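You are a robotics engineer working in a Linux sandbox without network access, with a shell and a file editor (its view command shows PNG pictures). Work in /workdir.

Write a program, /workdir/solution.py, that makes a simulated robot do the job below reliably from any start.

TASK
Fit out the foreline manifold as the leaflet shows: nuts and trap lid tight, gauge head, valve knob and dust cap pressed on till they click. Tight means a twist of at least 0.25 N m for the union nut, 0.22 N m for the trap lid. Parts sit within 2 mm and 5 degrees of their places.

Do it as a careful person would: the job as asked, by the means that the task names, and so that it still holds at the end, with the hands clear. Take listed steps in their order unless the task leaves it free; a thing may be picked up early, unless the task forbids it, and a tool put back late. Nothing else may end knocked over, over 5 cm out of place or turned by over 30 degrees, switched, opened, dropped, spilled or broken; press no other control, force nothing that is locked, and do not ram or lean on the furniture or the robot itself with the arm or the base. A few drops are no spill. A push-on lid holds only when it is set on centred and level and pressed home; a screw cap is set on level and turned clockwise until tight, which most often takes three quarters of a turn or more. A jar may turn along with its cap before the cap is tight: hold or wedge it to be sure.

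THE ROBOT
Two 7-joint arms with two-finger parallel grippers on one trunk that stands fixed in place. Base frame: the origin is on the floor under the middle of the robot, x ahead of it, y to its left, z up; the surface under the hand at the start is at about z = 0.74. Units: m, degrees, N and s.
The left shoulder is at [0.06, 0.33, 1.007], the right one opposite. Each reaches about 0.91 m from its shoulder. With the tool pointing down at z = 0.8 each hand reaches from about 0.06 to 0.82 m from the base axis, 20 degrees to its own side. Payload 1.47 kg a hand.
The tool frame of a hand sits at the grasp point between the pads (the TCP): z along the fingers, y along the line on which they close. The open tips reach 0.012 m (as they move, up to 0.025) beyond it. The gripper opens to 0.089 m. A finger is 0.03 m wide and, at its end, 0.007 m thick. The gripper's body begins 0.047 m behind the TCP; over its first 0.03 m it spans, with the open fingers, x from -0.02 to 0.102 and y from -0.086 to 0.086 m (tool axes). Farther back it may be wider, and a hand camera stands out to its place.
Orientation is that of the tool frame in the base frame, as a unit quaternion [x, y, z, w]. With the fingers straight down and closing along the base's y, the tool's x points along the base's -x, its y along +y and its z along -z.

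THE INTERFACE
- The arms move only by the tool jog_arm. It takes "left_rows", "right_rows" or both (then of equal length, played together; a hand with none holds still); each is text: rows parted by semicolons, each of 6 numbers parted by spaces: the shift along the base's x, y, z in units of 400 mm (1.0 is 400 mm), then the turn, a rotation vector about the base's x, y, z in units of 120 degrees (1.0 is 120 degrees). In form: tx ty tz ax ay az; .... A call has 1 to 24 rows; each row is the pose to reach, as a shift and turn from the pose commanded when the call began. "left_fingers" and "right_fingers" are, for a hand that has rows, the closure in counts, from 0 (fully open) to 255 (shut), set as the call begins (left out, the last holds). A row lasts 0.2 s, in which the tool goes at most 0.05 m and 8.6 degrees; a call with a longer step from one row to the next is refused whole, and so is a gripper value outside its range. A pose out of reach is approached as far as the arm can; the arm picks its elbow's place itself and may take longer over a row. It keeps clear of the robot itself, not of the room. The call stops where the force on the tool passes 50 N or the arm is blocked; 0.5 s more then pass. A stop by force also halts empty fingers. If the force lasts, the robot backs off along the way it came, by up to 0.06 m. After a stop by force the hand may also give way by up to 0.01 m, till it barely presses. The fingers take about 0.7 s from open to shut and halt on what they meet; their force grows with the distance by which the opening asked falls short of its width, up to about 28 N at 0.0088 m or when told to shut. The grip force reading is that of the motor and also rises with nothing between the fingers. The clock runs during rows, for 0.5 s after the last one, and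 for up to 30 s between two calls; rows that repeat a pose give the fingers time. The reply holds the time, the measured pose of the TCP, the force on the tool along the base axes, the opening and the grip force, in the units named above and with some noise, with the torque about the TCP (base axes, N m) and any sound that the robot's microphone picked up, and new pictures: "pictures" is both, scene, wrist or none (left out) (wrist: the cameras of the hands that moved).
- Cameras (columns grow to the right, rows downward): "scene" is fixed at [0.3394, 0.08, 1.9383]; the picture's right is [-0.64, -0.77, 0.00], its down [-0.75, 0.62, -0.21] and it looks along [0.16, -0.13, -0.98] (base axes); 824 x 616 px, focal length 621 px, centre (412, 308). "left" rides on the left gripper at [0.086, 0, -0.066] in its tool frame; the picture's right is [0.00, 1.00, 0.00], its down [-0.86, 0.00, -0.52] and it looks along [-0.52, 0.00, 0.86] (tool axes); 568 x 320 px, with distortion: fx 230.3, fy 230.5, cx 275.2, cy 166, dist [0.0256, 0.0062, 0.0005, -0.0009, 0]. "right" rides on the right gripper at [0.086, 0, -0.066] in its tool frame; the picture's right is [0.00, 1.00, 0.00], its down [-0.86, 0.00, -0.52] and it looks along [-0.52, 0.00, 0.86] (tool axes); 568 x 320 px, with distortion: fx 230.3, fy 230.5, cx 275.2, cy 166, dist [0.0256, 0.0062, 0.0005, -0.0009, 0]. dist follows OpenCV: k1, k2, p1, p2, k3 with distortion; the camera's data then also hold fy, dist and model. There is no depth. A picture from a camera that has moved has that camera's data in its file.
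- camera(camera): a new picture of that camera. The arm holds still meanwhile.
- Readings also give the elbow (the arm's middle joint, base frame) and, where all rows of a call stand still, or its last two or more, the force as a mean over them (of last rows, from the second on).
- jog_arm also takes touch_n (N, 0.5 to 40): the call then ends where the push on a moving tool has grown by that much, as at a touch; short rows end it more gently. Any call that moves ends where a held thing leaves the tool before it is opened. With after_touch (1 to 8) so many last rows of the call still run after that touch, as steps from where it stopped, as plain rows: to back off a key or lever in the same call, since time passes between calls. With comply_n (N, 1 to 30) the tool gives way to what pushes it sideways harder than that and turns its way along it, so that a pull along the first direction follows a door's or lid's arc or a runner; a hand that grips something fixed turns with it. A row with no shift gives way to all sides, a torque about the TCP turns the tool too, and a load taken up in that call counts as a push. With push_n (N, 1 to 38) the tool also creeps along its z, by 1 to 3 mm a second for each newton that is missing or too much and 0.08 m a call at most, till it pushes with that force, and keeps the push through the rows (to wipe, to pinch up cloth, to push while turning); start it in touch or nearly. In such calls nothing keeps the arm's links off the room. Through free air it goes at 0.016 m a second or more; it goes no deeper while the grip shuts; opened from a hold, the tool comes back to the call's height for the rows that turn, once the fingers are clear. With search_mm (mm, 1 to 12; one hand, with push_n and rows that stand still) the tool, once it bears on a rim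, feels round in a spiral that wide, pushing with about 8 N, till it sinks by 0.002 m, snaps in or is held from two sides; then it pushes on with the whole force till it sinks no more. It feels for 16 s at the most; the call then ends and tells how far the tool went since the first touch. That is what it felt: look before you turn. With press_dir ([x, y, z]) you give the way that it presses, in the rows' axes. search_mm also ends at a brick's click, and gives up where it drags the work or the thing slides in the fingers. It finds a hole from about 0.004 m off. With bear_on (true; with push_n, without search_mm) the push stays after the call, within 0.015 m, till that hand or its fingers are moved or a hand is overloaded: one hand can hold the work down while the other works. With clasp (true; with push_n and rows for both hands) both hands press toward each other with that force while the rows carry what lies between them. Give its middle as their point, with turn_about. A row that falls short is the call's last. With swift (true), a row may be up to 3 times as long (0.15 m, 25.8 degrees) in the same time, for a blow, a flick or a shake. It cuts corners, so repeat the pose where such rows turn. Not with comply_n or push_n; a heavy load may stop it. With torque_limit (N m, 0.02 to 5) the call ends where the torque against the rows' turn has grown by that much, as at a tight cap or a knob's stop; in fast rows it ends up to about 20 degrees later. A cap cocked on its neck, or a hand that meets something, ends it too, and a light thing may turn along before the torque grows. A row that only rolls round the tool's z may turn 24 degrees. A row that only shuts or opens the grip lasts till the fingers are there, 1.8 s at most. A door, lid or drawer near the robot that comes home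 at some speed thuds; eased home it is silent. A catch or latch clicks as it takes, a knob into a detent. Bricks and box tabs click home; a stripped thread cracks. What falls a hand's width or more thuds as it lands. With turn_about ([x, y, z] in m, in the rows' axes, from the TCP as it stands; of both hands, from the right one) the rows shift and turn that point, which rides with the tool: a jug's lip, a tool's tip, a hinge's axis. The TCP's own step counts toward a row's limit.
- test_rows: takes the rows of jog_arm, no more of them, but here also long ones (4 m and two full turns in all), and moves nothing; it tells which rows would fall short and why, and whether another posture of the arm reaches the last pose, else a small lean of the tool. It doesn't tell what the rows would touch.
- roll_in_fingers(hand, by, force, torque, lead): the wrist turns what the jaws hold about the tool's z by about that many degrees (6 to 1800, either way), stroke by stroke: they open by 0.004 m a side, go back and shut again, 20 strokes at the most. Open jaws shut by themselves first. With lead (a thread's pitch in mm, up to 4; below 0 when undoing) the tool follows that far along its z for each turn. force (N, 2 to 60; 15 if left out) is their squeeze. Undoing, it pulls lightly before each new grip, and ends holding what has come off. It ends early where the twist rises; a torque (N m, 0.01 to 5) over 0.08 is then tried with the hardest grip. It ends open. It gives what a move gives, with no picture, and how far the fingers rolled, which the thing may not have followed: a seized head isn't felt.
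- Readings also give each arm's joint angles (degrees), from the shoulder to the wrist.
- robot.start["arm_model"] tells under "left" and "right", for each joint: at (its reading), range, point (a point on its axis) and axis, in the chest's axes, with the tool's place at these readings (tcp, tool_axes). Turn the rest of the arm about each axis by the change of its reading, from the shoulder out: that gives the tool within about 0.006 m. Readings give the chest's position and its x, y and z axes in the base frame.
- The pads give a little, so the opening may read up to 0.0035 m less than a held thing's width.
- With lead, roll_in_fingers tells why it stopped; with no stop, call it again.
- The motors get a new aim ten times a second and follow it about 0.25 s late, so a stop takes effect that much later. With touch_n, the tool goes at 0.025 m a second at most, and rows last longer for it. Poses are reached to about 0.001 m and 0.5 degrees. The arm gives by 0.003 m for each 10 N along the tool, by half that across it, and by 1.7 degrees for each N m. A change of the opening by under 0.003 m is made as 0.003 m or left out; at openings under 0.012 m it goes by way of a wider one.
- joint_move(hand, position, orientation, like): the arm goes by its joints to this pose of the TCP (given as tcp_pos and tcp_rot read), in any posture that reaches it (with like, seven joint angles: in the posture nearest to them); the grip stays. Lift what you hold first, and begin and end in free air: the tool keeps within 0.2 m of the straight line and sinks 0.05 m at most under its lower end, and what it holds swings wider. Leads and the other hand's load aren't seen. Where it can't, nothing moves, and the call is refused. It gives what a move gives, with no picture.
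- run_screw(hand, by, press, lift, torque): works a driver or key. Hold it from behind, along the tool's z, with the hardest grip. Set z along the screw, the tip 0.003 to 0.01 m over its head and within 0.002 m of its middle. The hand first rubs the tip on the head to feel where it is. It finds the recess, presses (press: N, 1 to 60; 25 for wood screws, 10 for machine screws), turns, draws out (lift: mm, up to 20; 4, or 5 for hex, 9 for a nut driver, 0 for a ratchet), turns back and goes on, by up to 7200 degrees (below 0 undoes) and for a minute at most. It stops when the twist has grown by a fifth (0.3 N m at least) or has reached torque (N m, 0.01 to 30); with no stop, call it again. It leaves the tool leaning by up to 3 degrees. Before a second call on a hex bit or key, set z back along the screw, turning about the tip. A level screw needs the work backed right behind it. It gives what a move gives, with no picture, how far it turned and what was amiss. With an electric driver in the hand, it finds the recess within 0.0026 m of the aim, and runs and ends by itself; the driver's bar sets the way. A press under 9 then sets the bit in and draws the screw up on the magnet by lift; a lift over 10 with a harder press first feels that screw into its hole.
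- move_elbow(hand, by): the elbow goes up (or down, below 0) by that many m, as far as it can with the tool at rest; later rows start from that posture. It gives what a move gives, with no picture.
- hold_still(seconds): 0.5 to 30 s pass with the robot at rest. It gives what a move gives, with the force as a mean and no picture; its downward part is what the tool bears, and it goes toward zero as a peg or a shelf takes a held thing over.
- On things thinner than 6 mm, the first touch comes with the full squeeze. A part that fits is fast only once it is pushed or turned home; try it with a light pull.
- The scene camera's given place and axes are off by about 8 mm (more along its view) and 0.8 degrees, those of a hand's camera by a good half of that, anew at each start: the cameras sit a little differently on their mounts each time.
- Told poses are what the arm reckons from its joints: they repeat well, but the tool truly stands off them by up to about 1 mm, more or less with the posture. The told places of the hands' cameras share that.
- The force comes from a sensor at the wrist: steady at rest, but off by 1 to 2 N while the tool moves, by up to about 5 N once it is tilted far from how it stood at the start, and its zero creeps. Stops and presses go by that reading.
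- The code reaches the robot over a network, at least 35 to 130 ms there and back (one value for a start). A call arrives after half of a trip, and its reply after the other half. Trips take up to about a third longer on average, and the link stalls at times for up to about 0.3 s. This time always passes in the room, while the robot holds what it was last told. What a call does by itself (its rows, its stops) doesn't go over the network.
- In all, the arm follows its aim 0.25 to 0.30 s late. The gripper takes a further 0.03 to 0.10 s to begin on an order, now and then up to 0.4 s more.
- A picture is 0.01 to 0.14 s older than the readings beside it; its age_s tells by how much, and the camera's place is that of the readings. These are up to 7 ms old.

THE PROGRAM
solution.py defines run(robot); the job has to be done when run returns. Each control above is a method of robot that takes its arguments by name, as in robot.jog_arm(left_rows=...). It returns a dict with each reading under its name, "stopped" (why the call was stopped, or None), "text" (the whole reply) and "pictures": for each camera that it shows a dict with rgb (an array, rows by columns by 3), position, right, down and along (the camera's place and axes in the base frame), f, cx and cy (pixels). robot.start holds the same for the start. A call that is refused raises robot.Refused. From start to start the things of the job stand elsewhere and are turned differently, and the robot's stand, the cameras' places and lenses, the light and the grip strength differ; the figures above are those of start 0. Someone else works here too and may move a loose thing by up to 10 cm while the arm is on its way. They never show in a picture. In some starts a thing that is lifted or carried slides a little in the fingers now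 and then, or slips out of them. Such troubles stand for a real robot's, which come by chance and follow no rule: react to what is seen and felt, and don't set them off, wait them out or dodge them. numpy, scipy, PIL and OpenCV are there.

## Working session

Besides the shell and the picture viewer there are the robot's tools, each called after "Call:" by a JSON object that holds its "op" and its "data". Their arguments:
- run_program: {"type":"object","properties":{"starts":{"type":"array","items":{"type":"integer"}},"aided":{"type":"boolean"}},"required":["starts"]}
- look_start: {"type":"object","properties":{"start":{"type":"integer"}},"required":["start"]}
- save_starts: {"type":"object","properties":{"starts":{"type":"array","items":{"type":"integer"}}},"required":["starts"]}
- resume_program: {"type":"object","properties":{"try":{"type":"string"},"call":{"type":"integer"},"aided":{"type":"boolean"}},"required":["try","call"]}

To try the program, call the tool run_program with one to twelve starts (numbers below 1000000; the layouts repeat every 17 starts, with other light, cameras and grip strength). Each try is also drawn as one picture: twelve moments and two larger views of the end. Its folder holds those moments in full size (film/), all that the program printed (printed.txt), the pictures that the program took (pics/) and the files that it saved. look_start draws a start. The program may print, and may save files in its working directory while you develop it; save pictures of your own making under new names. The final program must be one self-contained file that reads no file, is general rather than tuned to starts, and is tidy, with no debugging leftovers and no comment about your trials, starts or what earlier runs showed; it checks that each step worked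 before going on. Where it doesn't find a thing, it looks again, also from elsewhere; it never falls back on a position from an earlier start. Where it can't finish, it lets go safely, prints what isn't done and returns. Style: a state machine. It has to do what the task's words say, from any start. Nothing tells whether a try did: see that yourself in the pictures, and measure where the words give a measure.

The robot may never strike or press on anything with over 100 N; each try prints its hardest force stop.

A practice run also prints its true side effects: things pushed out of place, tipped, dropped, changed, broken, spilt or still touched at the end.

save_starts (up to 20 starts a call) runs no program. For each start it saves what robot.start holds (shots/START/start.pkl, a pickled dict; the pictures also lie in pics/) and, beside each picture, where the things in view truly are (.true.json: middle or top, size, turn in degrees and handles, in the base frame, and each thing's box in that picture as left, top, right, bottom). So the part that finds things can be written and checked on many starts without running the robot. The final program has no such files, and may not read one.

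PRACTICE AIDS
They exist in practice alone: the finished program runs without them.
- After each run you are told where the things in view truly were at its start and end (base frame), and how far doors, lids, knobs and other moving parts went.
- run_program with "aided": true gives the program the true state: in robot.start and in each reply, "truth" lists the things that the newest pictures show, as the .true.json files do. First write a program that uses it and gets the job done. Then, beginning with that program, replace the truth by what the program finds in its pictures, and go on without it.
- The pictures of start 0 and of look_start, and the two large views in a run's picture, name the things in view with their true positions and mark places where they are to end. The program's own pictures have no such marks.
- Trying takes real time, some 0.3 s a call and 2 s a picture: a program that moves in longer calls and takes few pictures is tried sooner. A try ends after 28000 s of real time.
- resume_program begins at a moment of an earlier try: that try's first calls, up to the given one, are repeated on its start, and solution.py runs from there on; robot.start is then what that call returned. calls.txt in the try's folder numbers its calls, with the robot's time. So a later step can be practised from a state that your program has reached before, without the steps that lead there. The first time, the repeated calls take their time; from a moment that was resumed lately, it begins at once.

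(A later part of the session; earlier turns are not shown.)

```bash
cd /workdir/dev && python build.py dev && wc -l ../solution.py src/*.py && cat build.py && cat src/../devtail.py | head -120
```

```text
2378 lines
  2378 ../solution.py
    46 src/a_head.py
   327 src/b_shapes.py
   173 src/c_view.py
   342 src/d_find.py
   284 src/e_arm.py
   330 src/f_plan.py
   823 src/g_job.py
  4703 total
import glob,os,sys,base64,zlib
d=os.path.dirname(os.path.abspath(__file__))
s=''.join(open(f).read() for f in sorted(glob.glob(d+'/src/*.py')))
if len(sys.argv)>1:
    s+=open(d+'/devtail.py').read()
    r=None
    if len(sys.argv)>3: r=(int(sys.argv[3]),base64.b64encode(zlib.compress(open(f'{d}/../runs/{sys.argv[2]}/ckpt_{sys.argv[3]}.pkl','rb').read())).decode(),eval(sys.argv[4]) if len(sys.argv)>4 else {})
    s+='RESUME = %r\n'%(r,)
    if os.environ.get('SAB'): s+=open(d+'/'+os.environ['SAB']).read()
else: s=''.join(l for l in s.splitlines(True) if not l.rstrip().endswith('#dev')).replace('def run(self, first=None):','def run(self):')
compile(s,'solution.py','exec'); open(d+'/../solution.py','w').write(s); print(s.count('\n'),'lines')


import builtins, pickle, time, traceback
_log = []; _state = {"t": 0.0, "n": 0}
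np.set_printoptions(precision=4, suppress=True, linewidth=250, legacy="1.25")
def dev(*a):
    with open("log.txt", "a") as f: builtins.print("%4d %6.1f" % (_state["n"], _state["t"]), *a, file=f)
def print(*a):
    dev("PRINT", *a)
    if not str(a[0]).startswith("done"): _log.append(str(a[0])[:70])
class Proxy:
    def __init__(s, r): s.r = r; s.start = r.start; s.Refused = r.Refused
    def __getattr__(s, name):
        def call(**k):
            if time.time() - _state.setdefault("t0", time.time()) > LIMIT: raise RuntimeError("dev time limit")
            q = getattr(s.r, name)(**k); _state["n"] += 1; _state["t"] = q.get("t", _state["t"])
            h = "left" if "left_rows" in k else "right" if "right_rows" in k else k.get("hand")
            extra = [l for l in q["text"].split("\n") if not l.startswith(("left_", "right_", "chest", "t:", "left joints", "right joints", "truth", "taken"))]
            with open("calls.log", "a") as f:
                builtins.print(_state["n"], _state["t"], name, {a: (b.count(";") + 1 if a.endswith("rows") else b) for a, b in k.items()},
                    *([q[h + "_" + n] for n in ("tcp_pos", "tcp_rot", "wrist_force", "wrist_torque", "grip_width", "joint angles", "elbow")] if h else []), extra or "", file=f)
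            if q.get("truth"):
                with open("truth.log", "a") as f: builtins.print(_state["n"], [(t["name"], t["centre"], t.get("tilt")) for t in (q["truth"]["things"] if isinstance(q["truth"], dict) else q["truth"])], file=f)
            if any("heard" in l or "out of reach" in l for l in extra): dev("TEXT", extra)
            return q
        return call
import io, base64, zlib
class _P(pickle.Pickler):
    def persistent_id(s, o):
        if isinstance(o, Proxy): return "ROBOT"
        if isinstance(o, View): return "NONE"
        if isinstance(o, dict) and "rgb" in o: return "NONE"
        if isinstance(o, type) and o.__module__ == Job.__module__: return o.__name__
def checkpoint(job):
    with open("ckpt_%d.pkl" % _state["n"], "wb") as f: _P(f).dump(job)
def restore(data, robot):
    class U(pickle.Unpickler):
        def persistent_load(s, k): return robot if k == "ROBOT" else None if k == "NONE" else globals()[k]
    return U(io.BytesIO(zlib.decompress(base64.b64decode(data)))).load()
SABOTAGE = None; LIMIT = 2700
def sabotage(job):
    if SABOTAGE: SABOTAGE(job)
def run(robot):
    robot = Proxy(robot); first = None; t0 = time.time()
    if RESUME:
        job = restore(RESUME[1], robot); _state["n"] = RESUME[0]; first = job.choose
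        for k, v in RESUME[2].items(): job.__dict__.setdefault(k, v)
    else: job = Job(robot)
    try: job.run(first)
    except Exception: dev(traceback.format_exc()); _log.append(traceback.format_exc()[-300:])
    dev("REAL", time.time() - t0)
    builtins.print("done %d; " % sum(t.done for t in job.tasks), " | ".join([l for l in _log if not l.startswith("not done")][-5:]))
```

```bash
cd /workdir/dev && cat src/g_job.py
```

```text
# ---------------------------------------------------------------- the job

@dataclass(frozen=True)
class Fit:
    """Heights of a part's bottom over the rim of its port, and how it is made fast.

    It meets its mate at `entry` if it is off centre. It is on once it has passed `on`, comes to
    rest at `seat` and ends at `home`. The finger tips feel its top when they are open by `span`;
    if they get deeper than its top by more than `slack`, it is not there.
    """
    entry: float
    on: float
    seat: float
    home: float
    span: float = 0.0
    slack: float = 3 * MM
    torque: float = 0.0
    clicks: bool = False
    snug: bool = False

    @property
    def pressed(self):
        return self.clicks or self.snug

    def is_on(self, depth):
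        return self.home - 2.5 * MM < depth < self.on


def fit(*heights, **fastening):
    return Fit(*np.multiply(heights, MM), **fastening)


FITS = {
    "drying cartridge": fit(0, -8, -8, -34, snug=True),
    "small ring": fit(0, -1.4, -3, -3), "large ring": fit(0, -1.4, -3, -3, 28),
    "gauge tube": fit(8, 5.9, 5, 5), "valve housing": fit(8, 5.9, 5, 5),
    "blanking stopper": fit(8, 5.9, 5, 5), "hose nozzle": fit(8, 5.9, 5, 5),
    "union nut": fit(0.3, -0.9, -2.5, -9, 34, 2.2, torque=0.25),
    "trap lid": fit(0.3, -0.9, -2.5, -9, torque=0.22),
    "gauge head": fit(56.5, 55, 54, 47, clicks=True),
    "valve knob": fit(50.7, 46.5, 43.3, 41.8, clicks=True),
    "dust cap": fit(56, 48, 37, 35.6, 0, 1.2, clicks=True),
}
LEAFLET_STEPS = (
    (2, "drying cartridge", "trap"),
    (3, "large ring", "trap"), *((3, "small ring", port) for port in SMALL_PORTS),
    (4, "gauge tube", "gauge"), (4, "valve housing", "vent"),
    (4, "blanking stopper", "spare"), (4, "hose nozzle", "pump"),
    (5, "trap lid", "trap"), *((5, "union nut", port) for port in SMALL_PORTS),
    (6, "gauge head", "gauge"), (6, "valve knob", "vent"), (6, "dust cap", "pump"),
)
TILTS = tuple(range(0, 66, 5))
PITCH = 2.2 * MM
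TRIES = 30


@dataclass(eq=False)
class Task:
    """One part for one port. Its body is the part once it is on, or seems to lie `astray` beside its seat.

    It is `fast` when it is screwed or pressed home.
    """
    step: int
    kind: str
    port: str
    body: Body = None
    astray: bool = False
    fast: bool = False
    done: bool = False
    tries: int = 0
    misfits: int = 0

    def __str__(self):
        return f"{self.kind} on the {self.port} port"


class Job:
    """The state machine. Each state is a method that returns the next one, or None at the end."""

    def __init__(self, robot):
        readings = dict(robot.start)
        self.robot = robot
        self.arms = [Arm(robot, side, readings) for side in ("right", "left")]
        self.tasks = [Task(*entry) for entry in LEAFLET_STEPS]
        self.manifold = self.leaflet = self.first_scene = None
        self.scene_marks, self.scene_correction = [], np.zeros(6)
        self.loose, self.footprint = [], []
        self.upset, self.lookouts = set(), {}
        self.spurned, self.barred, self.refuted = [], [], []
        self.stems = {}
        self.arm, self.task, self.grip = None, self.tasks[0], None
        self.level, self.relay, self.misfit = BENCH, False, False

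    def run(self, first=None):
        state = self.find_work
        state = first or state  #dev
        while state and self.task.tries <= TRIES:
            dev("STATE", state.__name__, self.task, self.arm and self.arm.side)  #dev
            try:
                state = state()
            except (Trouble, self.robot.Refused) as trouble:
                print(f"setback: {trouble}")
                state = self.recover(trouble)
        self.finish()

    # ------------------------------------------------------------ what is known

    @property
    def open_tasks(self):
        return [task for task in self.tasks if not task.done]

    def on_port(self, task, depth):
        socket = self.manifold.socket(task.port)
        return Body(task.kind, socket.base + UP * (socket.shape.height + depth))

    def built(self, finished=False):
        """The ports with what is on them now, or with what will be on them in the end."""
        return ([self.manifold.socket(port) for port in PORTS]
                + [task.body or self.on_port(task, FITS[task.kind].home)
                   for task in self.tasks if task.body or finished])

    def stack_top(self, port):
        return max([self.manifold.socket(port).top]
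                   + [task.body.top for task in self.tasks if task.port == port and task.body])

    def doubt_port(self, port):
        """Has the last part on a port examined again, unless it is fast."""
        for task in [task for task in self.tasks if task.port == port and task.body][-1:]:
            task.done = task.done and task.fast

    def work_area(self):
        """The edges of the part of the bench that is known to hold only things of the job."""
        corners = [self.manifold.at(x, y, 0) for x in (-0.1, 0.1) for y in (-0.21, 0.21)]
        corners += self.footprint + [s.body.foot for s in self.loose if s.worth > 1.05]
        return ConvexHull(np.array(corners)[:, :2]).equations

    def loose_but(self, body):
        return [s for s in self.loose if body is None or apart(s.body.middle, body.middle) > 0.012]

    def terrain(self, without=None, finished=False):
        loose = [s.body for s in self.loose_but(without)]
        return Terrain(self.manifold, self.leaflet, self.work_area(), self.built(finished) + loose)

    def scene(self):
        """A picture of the scene with the arms out of its way."""
        eye = np.array(self.robot.start["pictures"]["scene"]["position"])
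        floor = disc_grid(np.array([0.5, 0.0, BENCH]), 0.35, 0.03)
        for arm in self.arms:
            self.park(arm)
        hidden = {arm: np.any([block.hides(floor, eye) for block in arm.blocks()], 0).mean()
                  for arm in self.arms}
        dev("HIDDEN", list(hidden.values()))  #dev
        if max(hidden.values()) > 0.25:
            self.park(max(hidden, key=hidden.get), -55)
        picture = self.robot.camera(camera="scene")["pictures"]["scene"]
        return View(picture, self.scene_correction, [block for arm in self.arms for block in arm.blocks()])

    def survey(self, view, middle, radius, extra=()):
        """Brings the list of loose parts up to date within a circle; returns what the view shows there."""
        blocks = self.manifold.blocks() + self.leaflet.blocks()
        bench = Bench(view, self.manifold, blocks + [box_round(body) for body in [*self.built(), *extra]])
        places = disc_grid(np.append(middle[:2], BENCH), radius, 4 * MM)
        places = places[(self.manifold.from_edge(places) > -0.02) & view.inside(view.project(places))]
        within = [s for s in self.loose if apart(s.body.middle, middle) < radius - 0.01]
        known = [s.body for s in within if view.pixel_size(s.body.middle) < CLOSE_PIXEL]
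        shown = [s for s in within if bench.share_shown(s.body) > 0.8]
        seen = bench.parts(places, dict.fromkeys(task.kind for task in self.tasks if not task.body),
                           self.upset, known)
        seen = [s for s in seen if not any(alike(s.body, body) for body in self.refuted)]
        dev("SEEN", [(s.body.kind, s.body.foot[:2].round(4).tolist(), round(s.body.lean), round(s.colours, 2), round(s.edges, 2), round(s.share, 2)) for s in seen])  #dev
        better = [new for new in seen if not any(touching(new.body, old.body) and new.share < min(0.8, old.share)
                                                 for old in self.loose)]
        gone = [old for old in shown if not any(touching(new.body, old.body) for new in seen)]
        self.loose = better + [old for old in self.loose
                               if old not in gone and not any(touching(new.body, old.body) for new in better)]
        return seen

    def wanted(self, kind):
        return [task for task in self.tasks if task.kind == kind and not task.body]

    def sightings(self, kind):
        """The likeliest loose parts of a kind, no more than are still wanted."""
        found = sorted((s for s in self.loose if s.body.kind == kind), key=lambda s: -s.worth)
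        return [s.body for s in found[:len(self.wanted(kind))]]

    def lose(self, body):
        """Forgets where a part was, and has it sought from there outward."""
        self.loose = self.loose_but(body)
        self.lookouts[body.kind] = ([(body.middle, twist) for twist in (0, 130, -130)]
                                    + self.round_of_lookouts(body.middle))

    def round_of_lookouts(self, first):
        """Spots to look at with a twist of the hand for each; None stands for the scene camera."""
        spots = [self.manifold.at(x, y, 0) for x in (-0.16, 0.05) for y in np.linspace(-0.4, 0.4, 5)]
        twist = (20, 130, -70, -130, 70)[self.task.tries % 5]
        return [None] + [(spot, twist) for spot in sorted(spots, key=lambda spot: apart(spot, first))]

    # ------------------------------------------------------------ moves that several states use

    def park(self, arm, outward=55):
        aim = outward * np.sign(arm.shoulder[1])
        spot = arm.shoulder + np.append(0.27 * heading(aim), 0.07)
        if np.linalg.norm(arm.position - spot) > 0.02:
            if self.leaflet:
                go_aloft(arm, self.terrain())
            arm.jump(Pose(spot, aim + np.clip(arm.wrist_angle, -90, 90)))
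        arm.parked = True

    def use(self, arm):
        for other in self.arms:
            if other is not arm:
                self.park(other)
        self.arm = arm

    def port_yaw(self, point):
        """The yaw at a port: the fingers close across the manifold, clear of the next ports."""
        twists = wrap(self.manifold.angle + np.array([90, -90]) - self.arm.aim(point))
        costs = np.abs(twists) + 1000 * (np.abs(twists) > 135) + np.abs(twists - self.arm.wrist_angle)
        return self.arm.aim(point) + twists[costs.argmin()]

    def serves(self, arm, port):
        """Whether an arm works at a port: with ease, or because the other one is no nearer."""
        stretches = {one: one.stretch(Pose(self.manifold.at(0, PORTS[port], 0.17), 0.0)) for one in self.arms}
        return stretches[arm] < max(0.615, min(stretches.values()) + 0.004)

    def servers(self, port):
        return [arm for arm in self.arms if port in arm.rims]

    # ------------------------------------------------------------ states: finding the work

    def find_work(self):
        views = [self.scene()]
        manifold, contrast = find_manifold(views[0])
        lookouts = [(arm, y, twist) for twist in (140, -100) for y in (0.1, 0.35) for arm in self.arms]
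        while contrast < 0.9 and lookouts:
            arm, y, twist = lookouts.pop(0)
            self.use(arm)
            arm.parked = False
            arm.jump(arm.within_reach(np.array([0.5, y * np.sign(arm.shoulder[1]), BENCH + 0.32]), twist))
            views.append(arm.look())
            manifold, contrast = max((manifold, contrast), find_manifold(views[-1]), key=lambda pair: pair[1])
        if contrast < 0.6:
            print("the manifold is not to be seen")
            return None
        self.manifold, self.leaflet = manifold, find_leaflet(views, manifold)
        dev("MANIFOLD", manifold, contrast, self.leaflet)  #dev
        self.first_scene, self.scene_marks = views[0], bore_marks(views[0], manifold, 4 * MM)
        return self.calibrate

    def calibrate(self):
        """Learns how each camera sits, and where each hand finds the rims of its ports."""
        for arm in sorted(self.arms, key=lambda arm: apart(arm.shoulder, self.manifold.origin)):
            if not arm.rims and any(self.serves(arm, port) for port in PORTS):
                self.calibrate_arm(arm)
        for port in PORTS:
            if not self.servers(port):
                print(f"no hand reaches the {port} port")
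                return None
        self.scene_correction = adjust(self.scene_marks, self.manifold, (0.007, 0.008), [1e-5] * 4)[0]
        self.first_scene.correct(self.scene_correction)
        self.leaflet = find_leaflet([self.first_scene], self.manifold)
        dev("LEAFLET", self.leaflet, self.scene_correction)  #dev
        self.survey(self.first_scene, self.manifold.origin, 0.66)
        self.footprint = [s.body.foot for s in self.loose if s.worth > 1.05]
        return self.choose

    def calibrate_arm(self, arm):
        self.use(arm)
        nearest = min(SMALL_PORTS, key=lambda port: apart(self.manifold.socket(port).base, arm.shoulder))
        anchor = self.manifold.at(0, np.clip(PORTS[nearest], -0.1, 0.02), 0.19 + 0.02 * (self.task.tries % 3))
        doubt, views, marks = (0.004, 0.006), [], []
        for twist in np.array([110, 0, -110]) * (1 if arm.wrist_angle > 0 else -1):
            travel(arm, arm.within_reach(anchor, twist), self.terrain(), 0.085)
            views.append(arm.look())
            guess, contrast = find_manifold(views[-1], self.manifold)
            if contrast > 0.45:
                marks += bore_marks(views[-1], guess, 5 * MM)
        correction, placed, miss = adjust(marks, self.manifold, doubt, (0.02, 0.02, 0.001, 1.5))
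        dev("CAL1", arm.side, len(marks), miss, correction, placed)  #dev
        if len(marks) < 4 or miss > 1:
            raise Trouble(f"the {arm.side} camera does not show the ports clearly")
        self.manifold = Manifold(np.append(placed.origin[:2], BENCH), placed.angle)
        felt = {port: self.feel_port(port) for port in PORTS if self.serves(arm, port)}
        rise = np.mean([height - self.manifold.socket(port).top for port, (_, height) in felt.items()])
        placed = Manifold(self.manifold.origin + UP * rise, placed.angle)
        views += [view for pair, _ in felt.values() for view in pair]
        for search in (5 * MM, 2.5 * MM, 2.5 * MM):
            for view in views:
                view.correct(correction)
            marks = [mark for view in views for mark in bore_marks(view, placed, search)]
            correction, placed, miss = adjust(marks, placed, doubt, (0.005, 0.005, 0.0001, 0.5))
        for port, (pair, height) in felt.items():
            socket = placed.socket(port)
            fits = [fit_edges(view, socket, LEVEL * 2 * MM, 2 * MM) for view in pair]
            clear = min(quality for _, quality in fits) > 0.25
            middle = np.mean([body.base for body, _ in fits], 0) if clear else socket.base
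            arm.rims[port] = np.append(middle[:2], height)
            dev("PORT", port, arm.rims[port], [(((b.base - socket.base)[:2] * 1e3).round(2).tolist(), round(q, 2)) for b, q in fits])  #dev
        dev("CAL2", arm.side, len(marks), miss, correction, placed)  #dev
        arm.correction = correction
        self.manifold = Manifold(np.append(placed.origin[:2], BENCH), placed.angle)

    def feel_port(self, port):
        """Views of a port from two opposite sides, whose errors cancel, and the felt height of its rim."""
< truncated lines 307-537 >
        self.barred.clear()
        self.refuted.clear()
        self.loose.append(Sighting(settled(arm.held), 1.0, 0.7, 1.0))
        arm.let_go(opening)
        arm.go(pose.shifted(UP * HOVER), 0.02)
        return self.choose

    # ------------------------------------------------------------ states: fitting a part

    def depth(self):
        return float(self.arm.held.base[2] - self.arm.rims[self.task.port][2])

    def lower(self, offset):
        """Lowers the part, aiming afresh on the way, until it meets something."""
        way, above = FITS[self.task.kind], FITS[self.task.kind].entry + 2.5 * MM
        heights = np.linspace(self.depth(), above, int(abs(self.depth() - above) / 0.02) + 3)[1:]
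        stages = [(height, 4 * MM) for height in heights]
        if way.entry - way.seat > 0.012:
            stages += [(way.entry - 3 * MM, MM), (way.seat + 2 * MM, 2.5 * MM)]
        for height, pace in stages + [(way.seat - 4 * MM, MM)]:
            if self.arm.slide(self.over_port(height, offset), pace, touch_n=3.5 if pace == MM else 4):
                return

    def goes_on(self, offset):
        """Tries to set the part on at an offset.

        Only over a mate that is clamped does the hand feel round for the way in: it would drag a loose one.
        """
        arm, way = self.arm, FITS[self.task.kind]
        self.lower(offset)
        dev("SEAT", self.task.kind, (offset * 1e3).round(1), "depth %.1f" % (self.depth() * 1e3), ((arm.held.base - arm.rims[self.task.port])[:2] * 1e3).round(2))  #dev
        if way.pressed and way.on <= self.depth() < way.entry + 0.015:
            if way.snug:
                arm.push(self.over_port(way.home, offset), 17)
            else:
                outcome = arm.send([STILL] * 2, push_n=12, search_mm=3)
                dev("FELT", "depth %.1f" % (self.depth() * 1e3), ((arm.held.base - arm.rims[self.task.port])[:2] * 1e3).round(2), outcome)  #dev
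                return "sank" in (outcome or "") or arm.clicked
        return way.is_on(self.depth())

    def seat(self):
        """Sets the part on. One that stops too high has mostly slid in the fingers, and is taken afresh.

        If it had not slid, it is tried a little to each side the next time.
        """
        arm, task, way = self.arm, self.task, FITS[self.task.kind]
        arm.clicked, offsets = False, [np.zeros(3)]
        if task.misfits and not way.clicks:
            offsets += list(circle(0.9 * MM, 4) if task.misfits % 2 else circle(1.6 * MM, 6))
        for offset in offsets:
            if self.goes_on(offset[:2]):
                task.body = self.on_port(task, min(self.depth(), way.entry) if way.pressed else way.seat)
                self.upset.discard(task.kind)
                arm.let_go(HOLDS[task.kind].width + 0.011)
                return self.screw if way.torque else self.press if way.pressed else self.check
            if not way.on <= self.depth() < way.entry + 2 * MM or way.clicks:
                break
            arm.go(self.over_port(way.entry + 4 * MM, offset[:2]), 5 * MM)
        self.misfit = True
        raise Trouble(f"the {task} does not go on")

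    def twist_felt(self, zero):
        return float(self.arm.read("wrist_torque")[2] - zero)

    def screw(self):
        """Turns the nut or lid down stroke by stroke, and then by small steps to well over its torque."""
        arm, task, way, hold = self.arm, self.task, FITS[self.task.kind], HOLDS[self.task.kind]
        rim = arm.rims[task.port]
        ahead = (task.body.base[2] - self.on_port(task, way.home).base[2]) / PITCH * 360
        while ahead > -1100:
            arm.set_fingers(hold.width + 0.011)
            arm.roll(150 - arm.wrist_angle)
            height = way.home + max(ahead, 0) / 360 * PITCH + hold.low + tip_reach(hold.width)
            arm.go(Pose(rim + UP * height, arm.pose.yaw))
            zero = self.twist_felt(0.0)
            arm.set_fingers(0.0)
            if abs(arm.opening - hold.width) > 2.5 * MM:
                arm.set_fingers(hold.width + 0.011)
                raise Trouble(f"the {task} is not square in the fingers")
            start = arm.wrist_angle
            while arm.wrist_angle > -140:
                free = ahead - (start - arm.wrist_angle) - 100
                pace = 10.0 if free > 10 else 2.0
                angle = min(arm.wrist_angle + 150, 16 * pace, max(free, 32))
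                stopped = arm.roll(-angle, pace, angle / 360 * PITCH, torque_limit=0.15)
                dev("TURN", round(ahead - start + arm.wrist_angle), arm.read("wrist_torque"), arm.read("wrist_force"), bool(stopped))  #dev
                if stopped and self.tighten(zero):
                    dev("TIGHT", round(ahead - start + arm.wrist_angle))  #dev
                    arm.set_fingers(hold.width + 0.011)
                    task.body, task.fast = self.on_port(task, way.home), True
                    return self.check
            ahead -= start - arm.wrist_angle
        arm.set_fingers(hold.width + 0.011)
        raise Trouble(f"the {task} does not come tight")

    def tighten(self, zero):
        """Turns on by small steps; returns whether the twist has passed the torque asked for."""
        arm, torque, twists = self.arm, FITS[self.task.kind].torque, []
        while len(twists) < 12 and arm.wrist_angle > -168:
            arm.roll(-2.0, 1.1)
            twists.append(self.twist_felt(zero))
            dev("NUDGE", round(arm.wrist_angle, 1), round(twists[-1], 2), arm.read("wrist_force"))  #dev
            if twists[-1] > 1.45 * torque:
                return True
            if len(twists) >= 5 and max(twists[-3:]) < 0.08:
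                break
        return len(twists) >= 4 and min(twists[-4:]) > 1.15 * torque

    def tips_on(self, depth):
        """The pose in which the finger tips touch the top of the part when its bottom is at this depth."""
        kind, rim = self.task.kind, self.arm.rims[self.task.port]
        height = depth + SHAPES[kind].height + tip_reach(FITS[kind].span)
        return Pose(rim + [*np.add((0, 0), self.stems.get(self.task.port, 0.0)), height], self.port_yaw(rim))

    def feel_top(self):
        """The depth at which the finger tips find the part, or None if it is not on its port."""
        arm, task, way = self.arm, self.task, FITS[self.task.kind]
        thought = task.body.base[2] - self.on_port(task, 0.0).base[2]
        above = self.tips_on(max(way.entry, thought) + 0.012)
        if apart(arm.position, above.position) > 0.012:
            travel(arm, above, self.terrain())
        else:
            arm.go(replace(above, yaw=arm.pose.yaw), 0.015)
            arm.roll(arm.twist(above) - arm.wrist_angle)
        arm.set_fingers(way.span)
        touched = arm.feel_down(self.tips_on(thought), thought - way.home + way.slack + 3 * MM)
        depth = arm.position[2] - self.tips_on(0.0).position[2]
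        dev("TOP", task.kind, touched, "depth %.1f" % (depth * 1e3))  #dev
        return depth if touched and depth > way.home - way.slack else None

    def press(self):
        """Presses the part home with the shut finger tips, harder and harder until it clicks."""
        arm, task, way = self.arm, self.task, FITS[self.task.kind]
        if self.feel_top() is None:
            raise Trouble(f"the {task} is not under the fingers")
        home = self.tips_on(way.home)

        def enough(force):
            return force > 15 and (arm.clicked if way.clicks else arm.position[2] < home.position[2] + 0.5 * MM)

        short = arm.push(home.shifted(-UP * 4 * MM), 41, enough) - home.position[2]
        dev("PRESSED", task.kind, "depth %.1f" % ((way.home + short) * 1e3), arm.clicked)  #dev
        arm.go(home.shifted(UP * (short + 0.012)), 0.01)
        task.body = self.on_port(task, way.home + max(short, 0.0))
        if short > (2.5 * MM if arm.clicked else 1.2 * MM):
            raise Trouble(f"the {task} does not go home")
        task.fast = True
        return self.check

    def view_port(self):
        """A view of the task's port from over it, and the things that may hide the part there."""
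        arm, task = self.arm, self.task
        rim = arm.rims[task.port]
        over = Pose(np.append(rim[:2], self.stack_top(task.port) + 0.04), arm.pose.yaw)
        if apart(arm.position, rim) > 0.012:
            travel(arm, replace(over, yaw=self.port_yaw(rim)), self.terrain())
        else:
            arm.go(over, 0.02)
        arm.set_fingers(0.07)
        return arm.look(), [body for body in self.built() if body is not task.body
                            and body.top > rim[2] + FITS[task.kind].home]

    def check(self):
        """Looks at the part on its port; where the picture leaves doubt, it is examined."""
        task, rim = self.task, self.arm.rims[self.task.port]
        view, others = self.view_port()
        expected = Body(task.kind, rim + UP * FITS[task.kind].home)
        body, quality = fit_edges(view, expected, np.concatenate([LEVEL * MM, RISE * 0.5 * MM, TIP * 0.04]),
                                  2 * MM, others)
        if task.kind == "union nut":
            kind = next(other.kind for other in self.tasks if other.port == task.port and other.step == 4)
            stem, clear = fit_edges(view, Body(kind, rim + UP * FITS[kind].home), LEVEL * MM, 2 * MM, [body])
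            self.stems[task.port] = (stem.base - rim)[:2].clip(-1.3 * MM, 1.3 * MM) * (clear > 0.3)
            dev("STEM", kind, ((stem.base - rim) * 1e3).round(2), round(clear, 2))  #dev
        dev("CHECK", task.kind, ((body.middle - expected.middle) * 1e3).round(2), "lean %.1f q %.2f" % (body.lean, quality))  #dev
        if quality < 0.3 or body.lean > 3 or np.linalg.norm(body.middle - expected.middle) > 1.8 * MM:
            return self.examine
        return self.tick_off

    def examine(self):
        """Looks whether a doubtful part lies beside its seat; if not, it is gauged by touch."""
        task, way = self.task, FITS[self.task.kind]
        self.use(min(self.servers(task.port), key=lambda arm: arm is not self.arm))
        if task.fast or task.astray:
            task.astray = False
            return self.gauge
        (view, others), rim = self.view_port(), self.arm.rims[task.port]
        shifts, freedoms = disc_grid(0, 0.022, MM), np.concatenate([LEVEL * 2 * MM, RISE * MM, TIP * 0.1])
        _, seated = fit_edges(view, Body(task.kind, rim + UP * way.seat), LEVEL * MM, 2 * MM, others)
        guesses = [Body(task.kind, rim + UP * way.entry).moved(0, turn) for turn in [0 * UP, *circle(0.2, 6)]]
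        body, quality = max((fit_edges(view, guess.moved(shifts[view.match_edges(guess, shifts).argmax()]),
                                       freedoms, 0, others) for guess in guesses), key=lambda fit: fit[1])
        dev("ASTRAY", task.kind, ((body.base - rim) * 1e3).round(1), "lean %.1f q %.2f seated %.2f" % (body.lean, quality, seated))  #dev
        if quality < max(0.36, seated + 0.06) or (apart(body.middle, rim) < 4.5 * MM and body.lean < 7):
            return self.gauge
        task.tries += 2
        task.body, task.astray = Body(task.kind, np.append(body.middle[:2], rim[2] + way.entry)), True
        return self.take_off

    def gauge(self):
        """Feels how high a doubtful part stands on its port, and goes on by that."""
        task, way = self.task, FITS[self.task.kind]
        self.arm.clicked, depth = False, self.feel_top()
        self.arm.go(self.arm.pose.shifted(UP * 0.012), 0.01)
        if depth is None:
            self.lose(task.body)
            self.upset.add(task.kind)
            task.body, task.fast = None, False
            for port in PORTS:
                self.doubt_port(port)
            raise Trouble(f"the {task.kind} is not on its port")
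        if depth < way.home + 1.4 * MM and task.fast == bool(way.torque or way.pressed):
            return self.tick_off
        task.tries += 2
        task.body = Body(task.kind, self.arm.rims[task.port] + UP * (depth - 0.7 * MM))
        if way.torque and way.is_on(depth):
            return self.screw
        return self.press if way.pressed and depth < way.entry + 0.5 * MM else self.take_off

    def take_off(self):
        """Takes a part that does not sit right off its port again."""
        arm, task, body = self.arm, self.task, self.task.body
        self.grip = Grip(arm, body, grip_pose(body, arm.pose.yaw, 0), HOLDS[task.kind].width,
                         opening=2 * body.shape.radius + 0.014)
        arm.go(self.grip.pose.at_height(arm.position[2]), opening=self.grip.opening)
        arm.set_fingers(self.grip.opening)
        if arm.slide(self.grip.pose, 3 * MM, touch_n=4) and arm.position[2] > self.grip.pose.position[2] + 2 * MM:
            raise Trouble(f"a finger met something beside the {task}")
        self.shut_on(body, self.grip.width)
        task.body, task.astray, task.fast = None, False, False
        self.upset.add(task.kind)
        return self.set_down

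    def tick_off(self):
        self.task.done = True
        print(f"done: {self.task}")
        return self.choose

    # ------------------------------------------------------------ setbacks and the end

    def recover(self, trouble):
        """Counts a setback and picks the state that makes it good."""
        self.task.tries += 1
        if not all(self.servers(port) for port in PORTS):
            self.task.tries += 4
            return self.calibrate if self.manifold else self.find_work
        if isinstance(trouble, Dropped):
            self.note_drop(self.arm.held)
            self.arm.load = None
        return self.set_down if self.arm.load else self.choose

    def note_misfit(self):
        """A part that sat well in the fingers did not go on: it may be upside down, or its mate amiss."""
        self.task.misfits += 1
        self.upset.add(self.task.kind)
        if self.task.misfits > 1:
            self.doubt_port(self.task.port)

    def note_drop(self, body):
        """A part that fell may lie any way up, and may have landed on a port or knocked what is on one."""
        self.lose(body)
        self.upset.add(body.kind)
        self.refuted.clear()
        for port in PORTS:
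            distance = apart(self.manifold.socket(port).base, body.middle)
            if port == self.task.port and distance < 0.04 and not self.relay:
                self.task.body = self.on_port(self.task, FITS[body.kind].seat)
            elif distance < 0.07:
                self.doubt_port(port)

    def finish(self):
        for arm in self.arms if self.manifold else ():
            try:
                if arm.load:
                    self.set_down()
                self.park(arm)
            except (Trouble, self.robot.Refused) as trouble:
                print(f"the {arm.side} hand stays where it is: {trouble}")
        for task in self.open_tasks:
            print(f"not done: {task}")
        if not self.open_tasks:
            print("the manifold is fitted out")


def run(robot):
    Job(robot).run()
```

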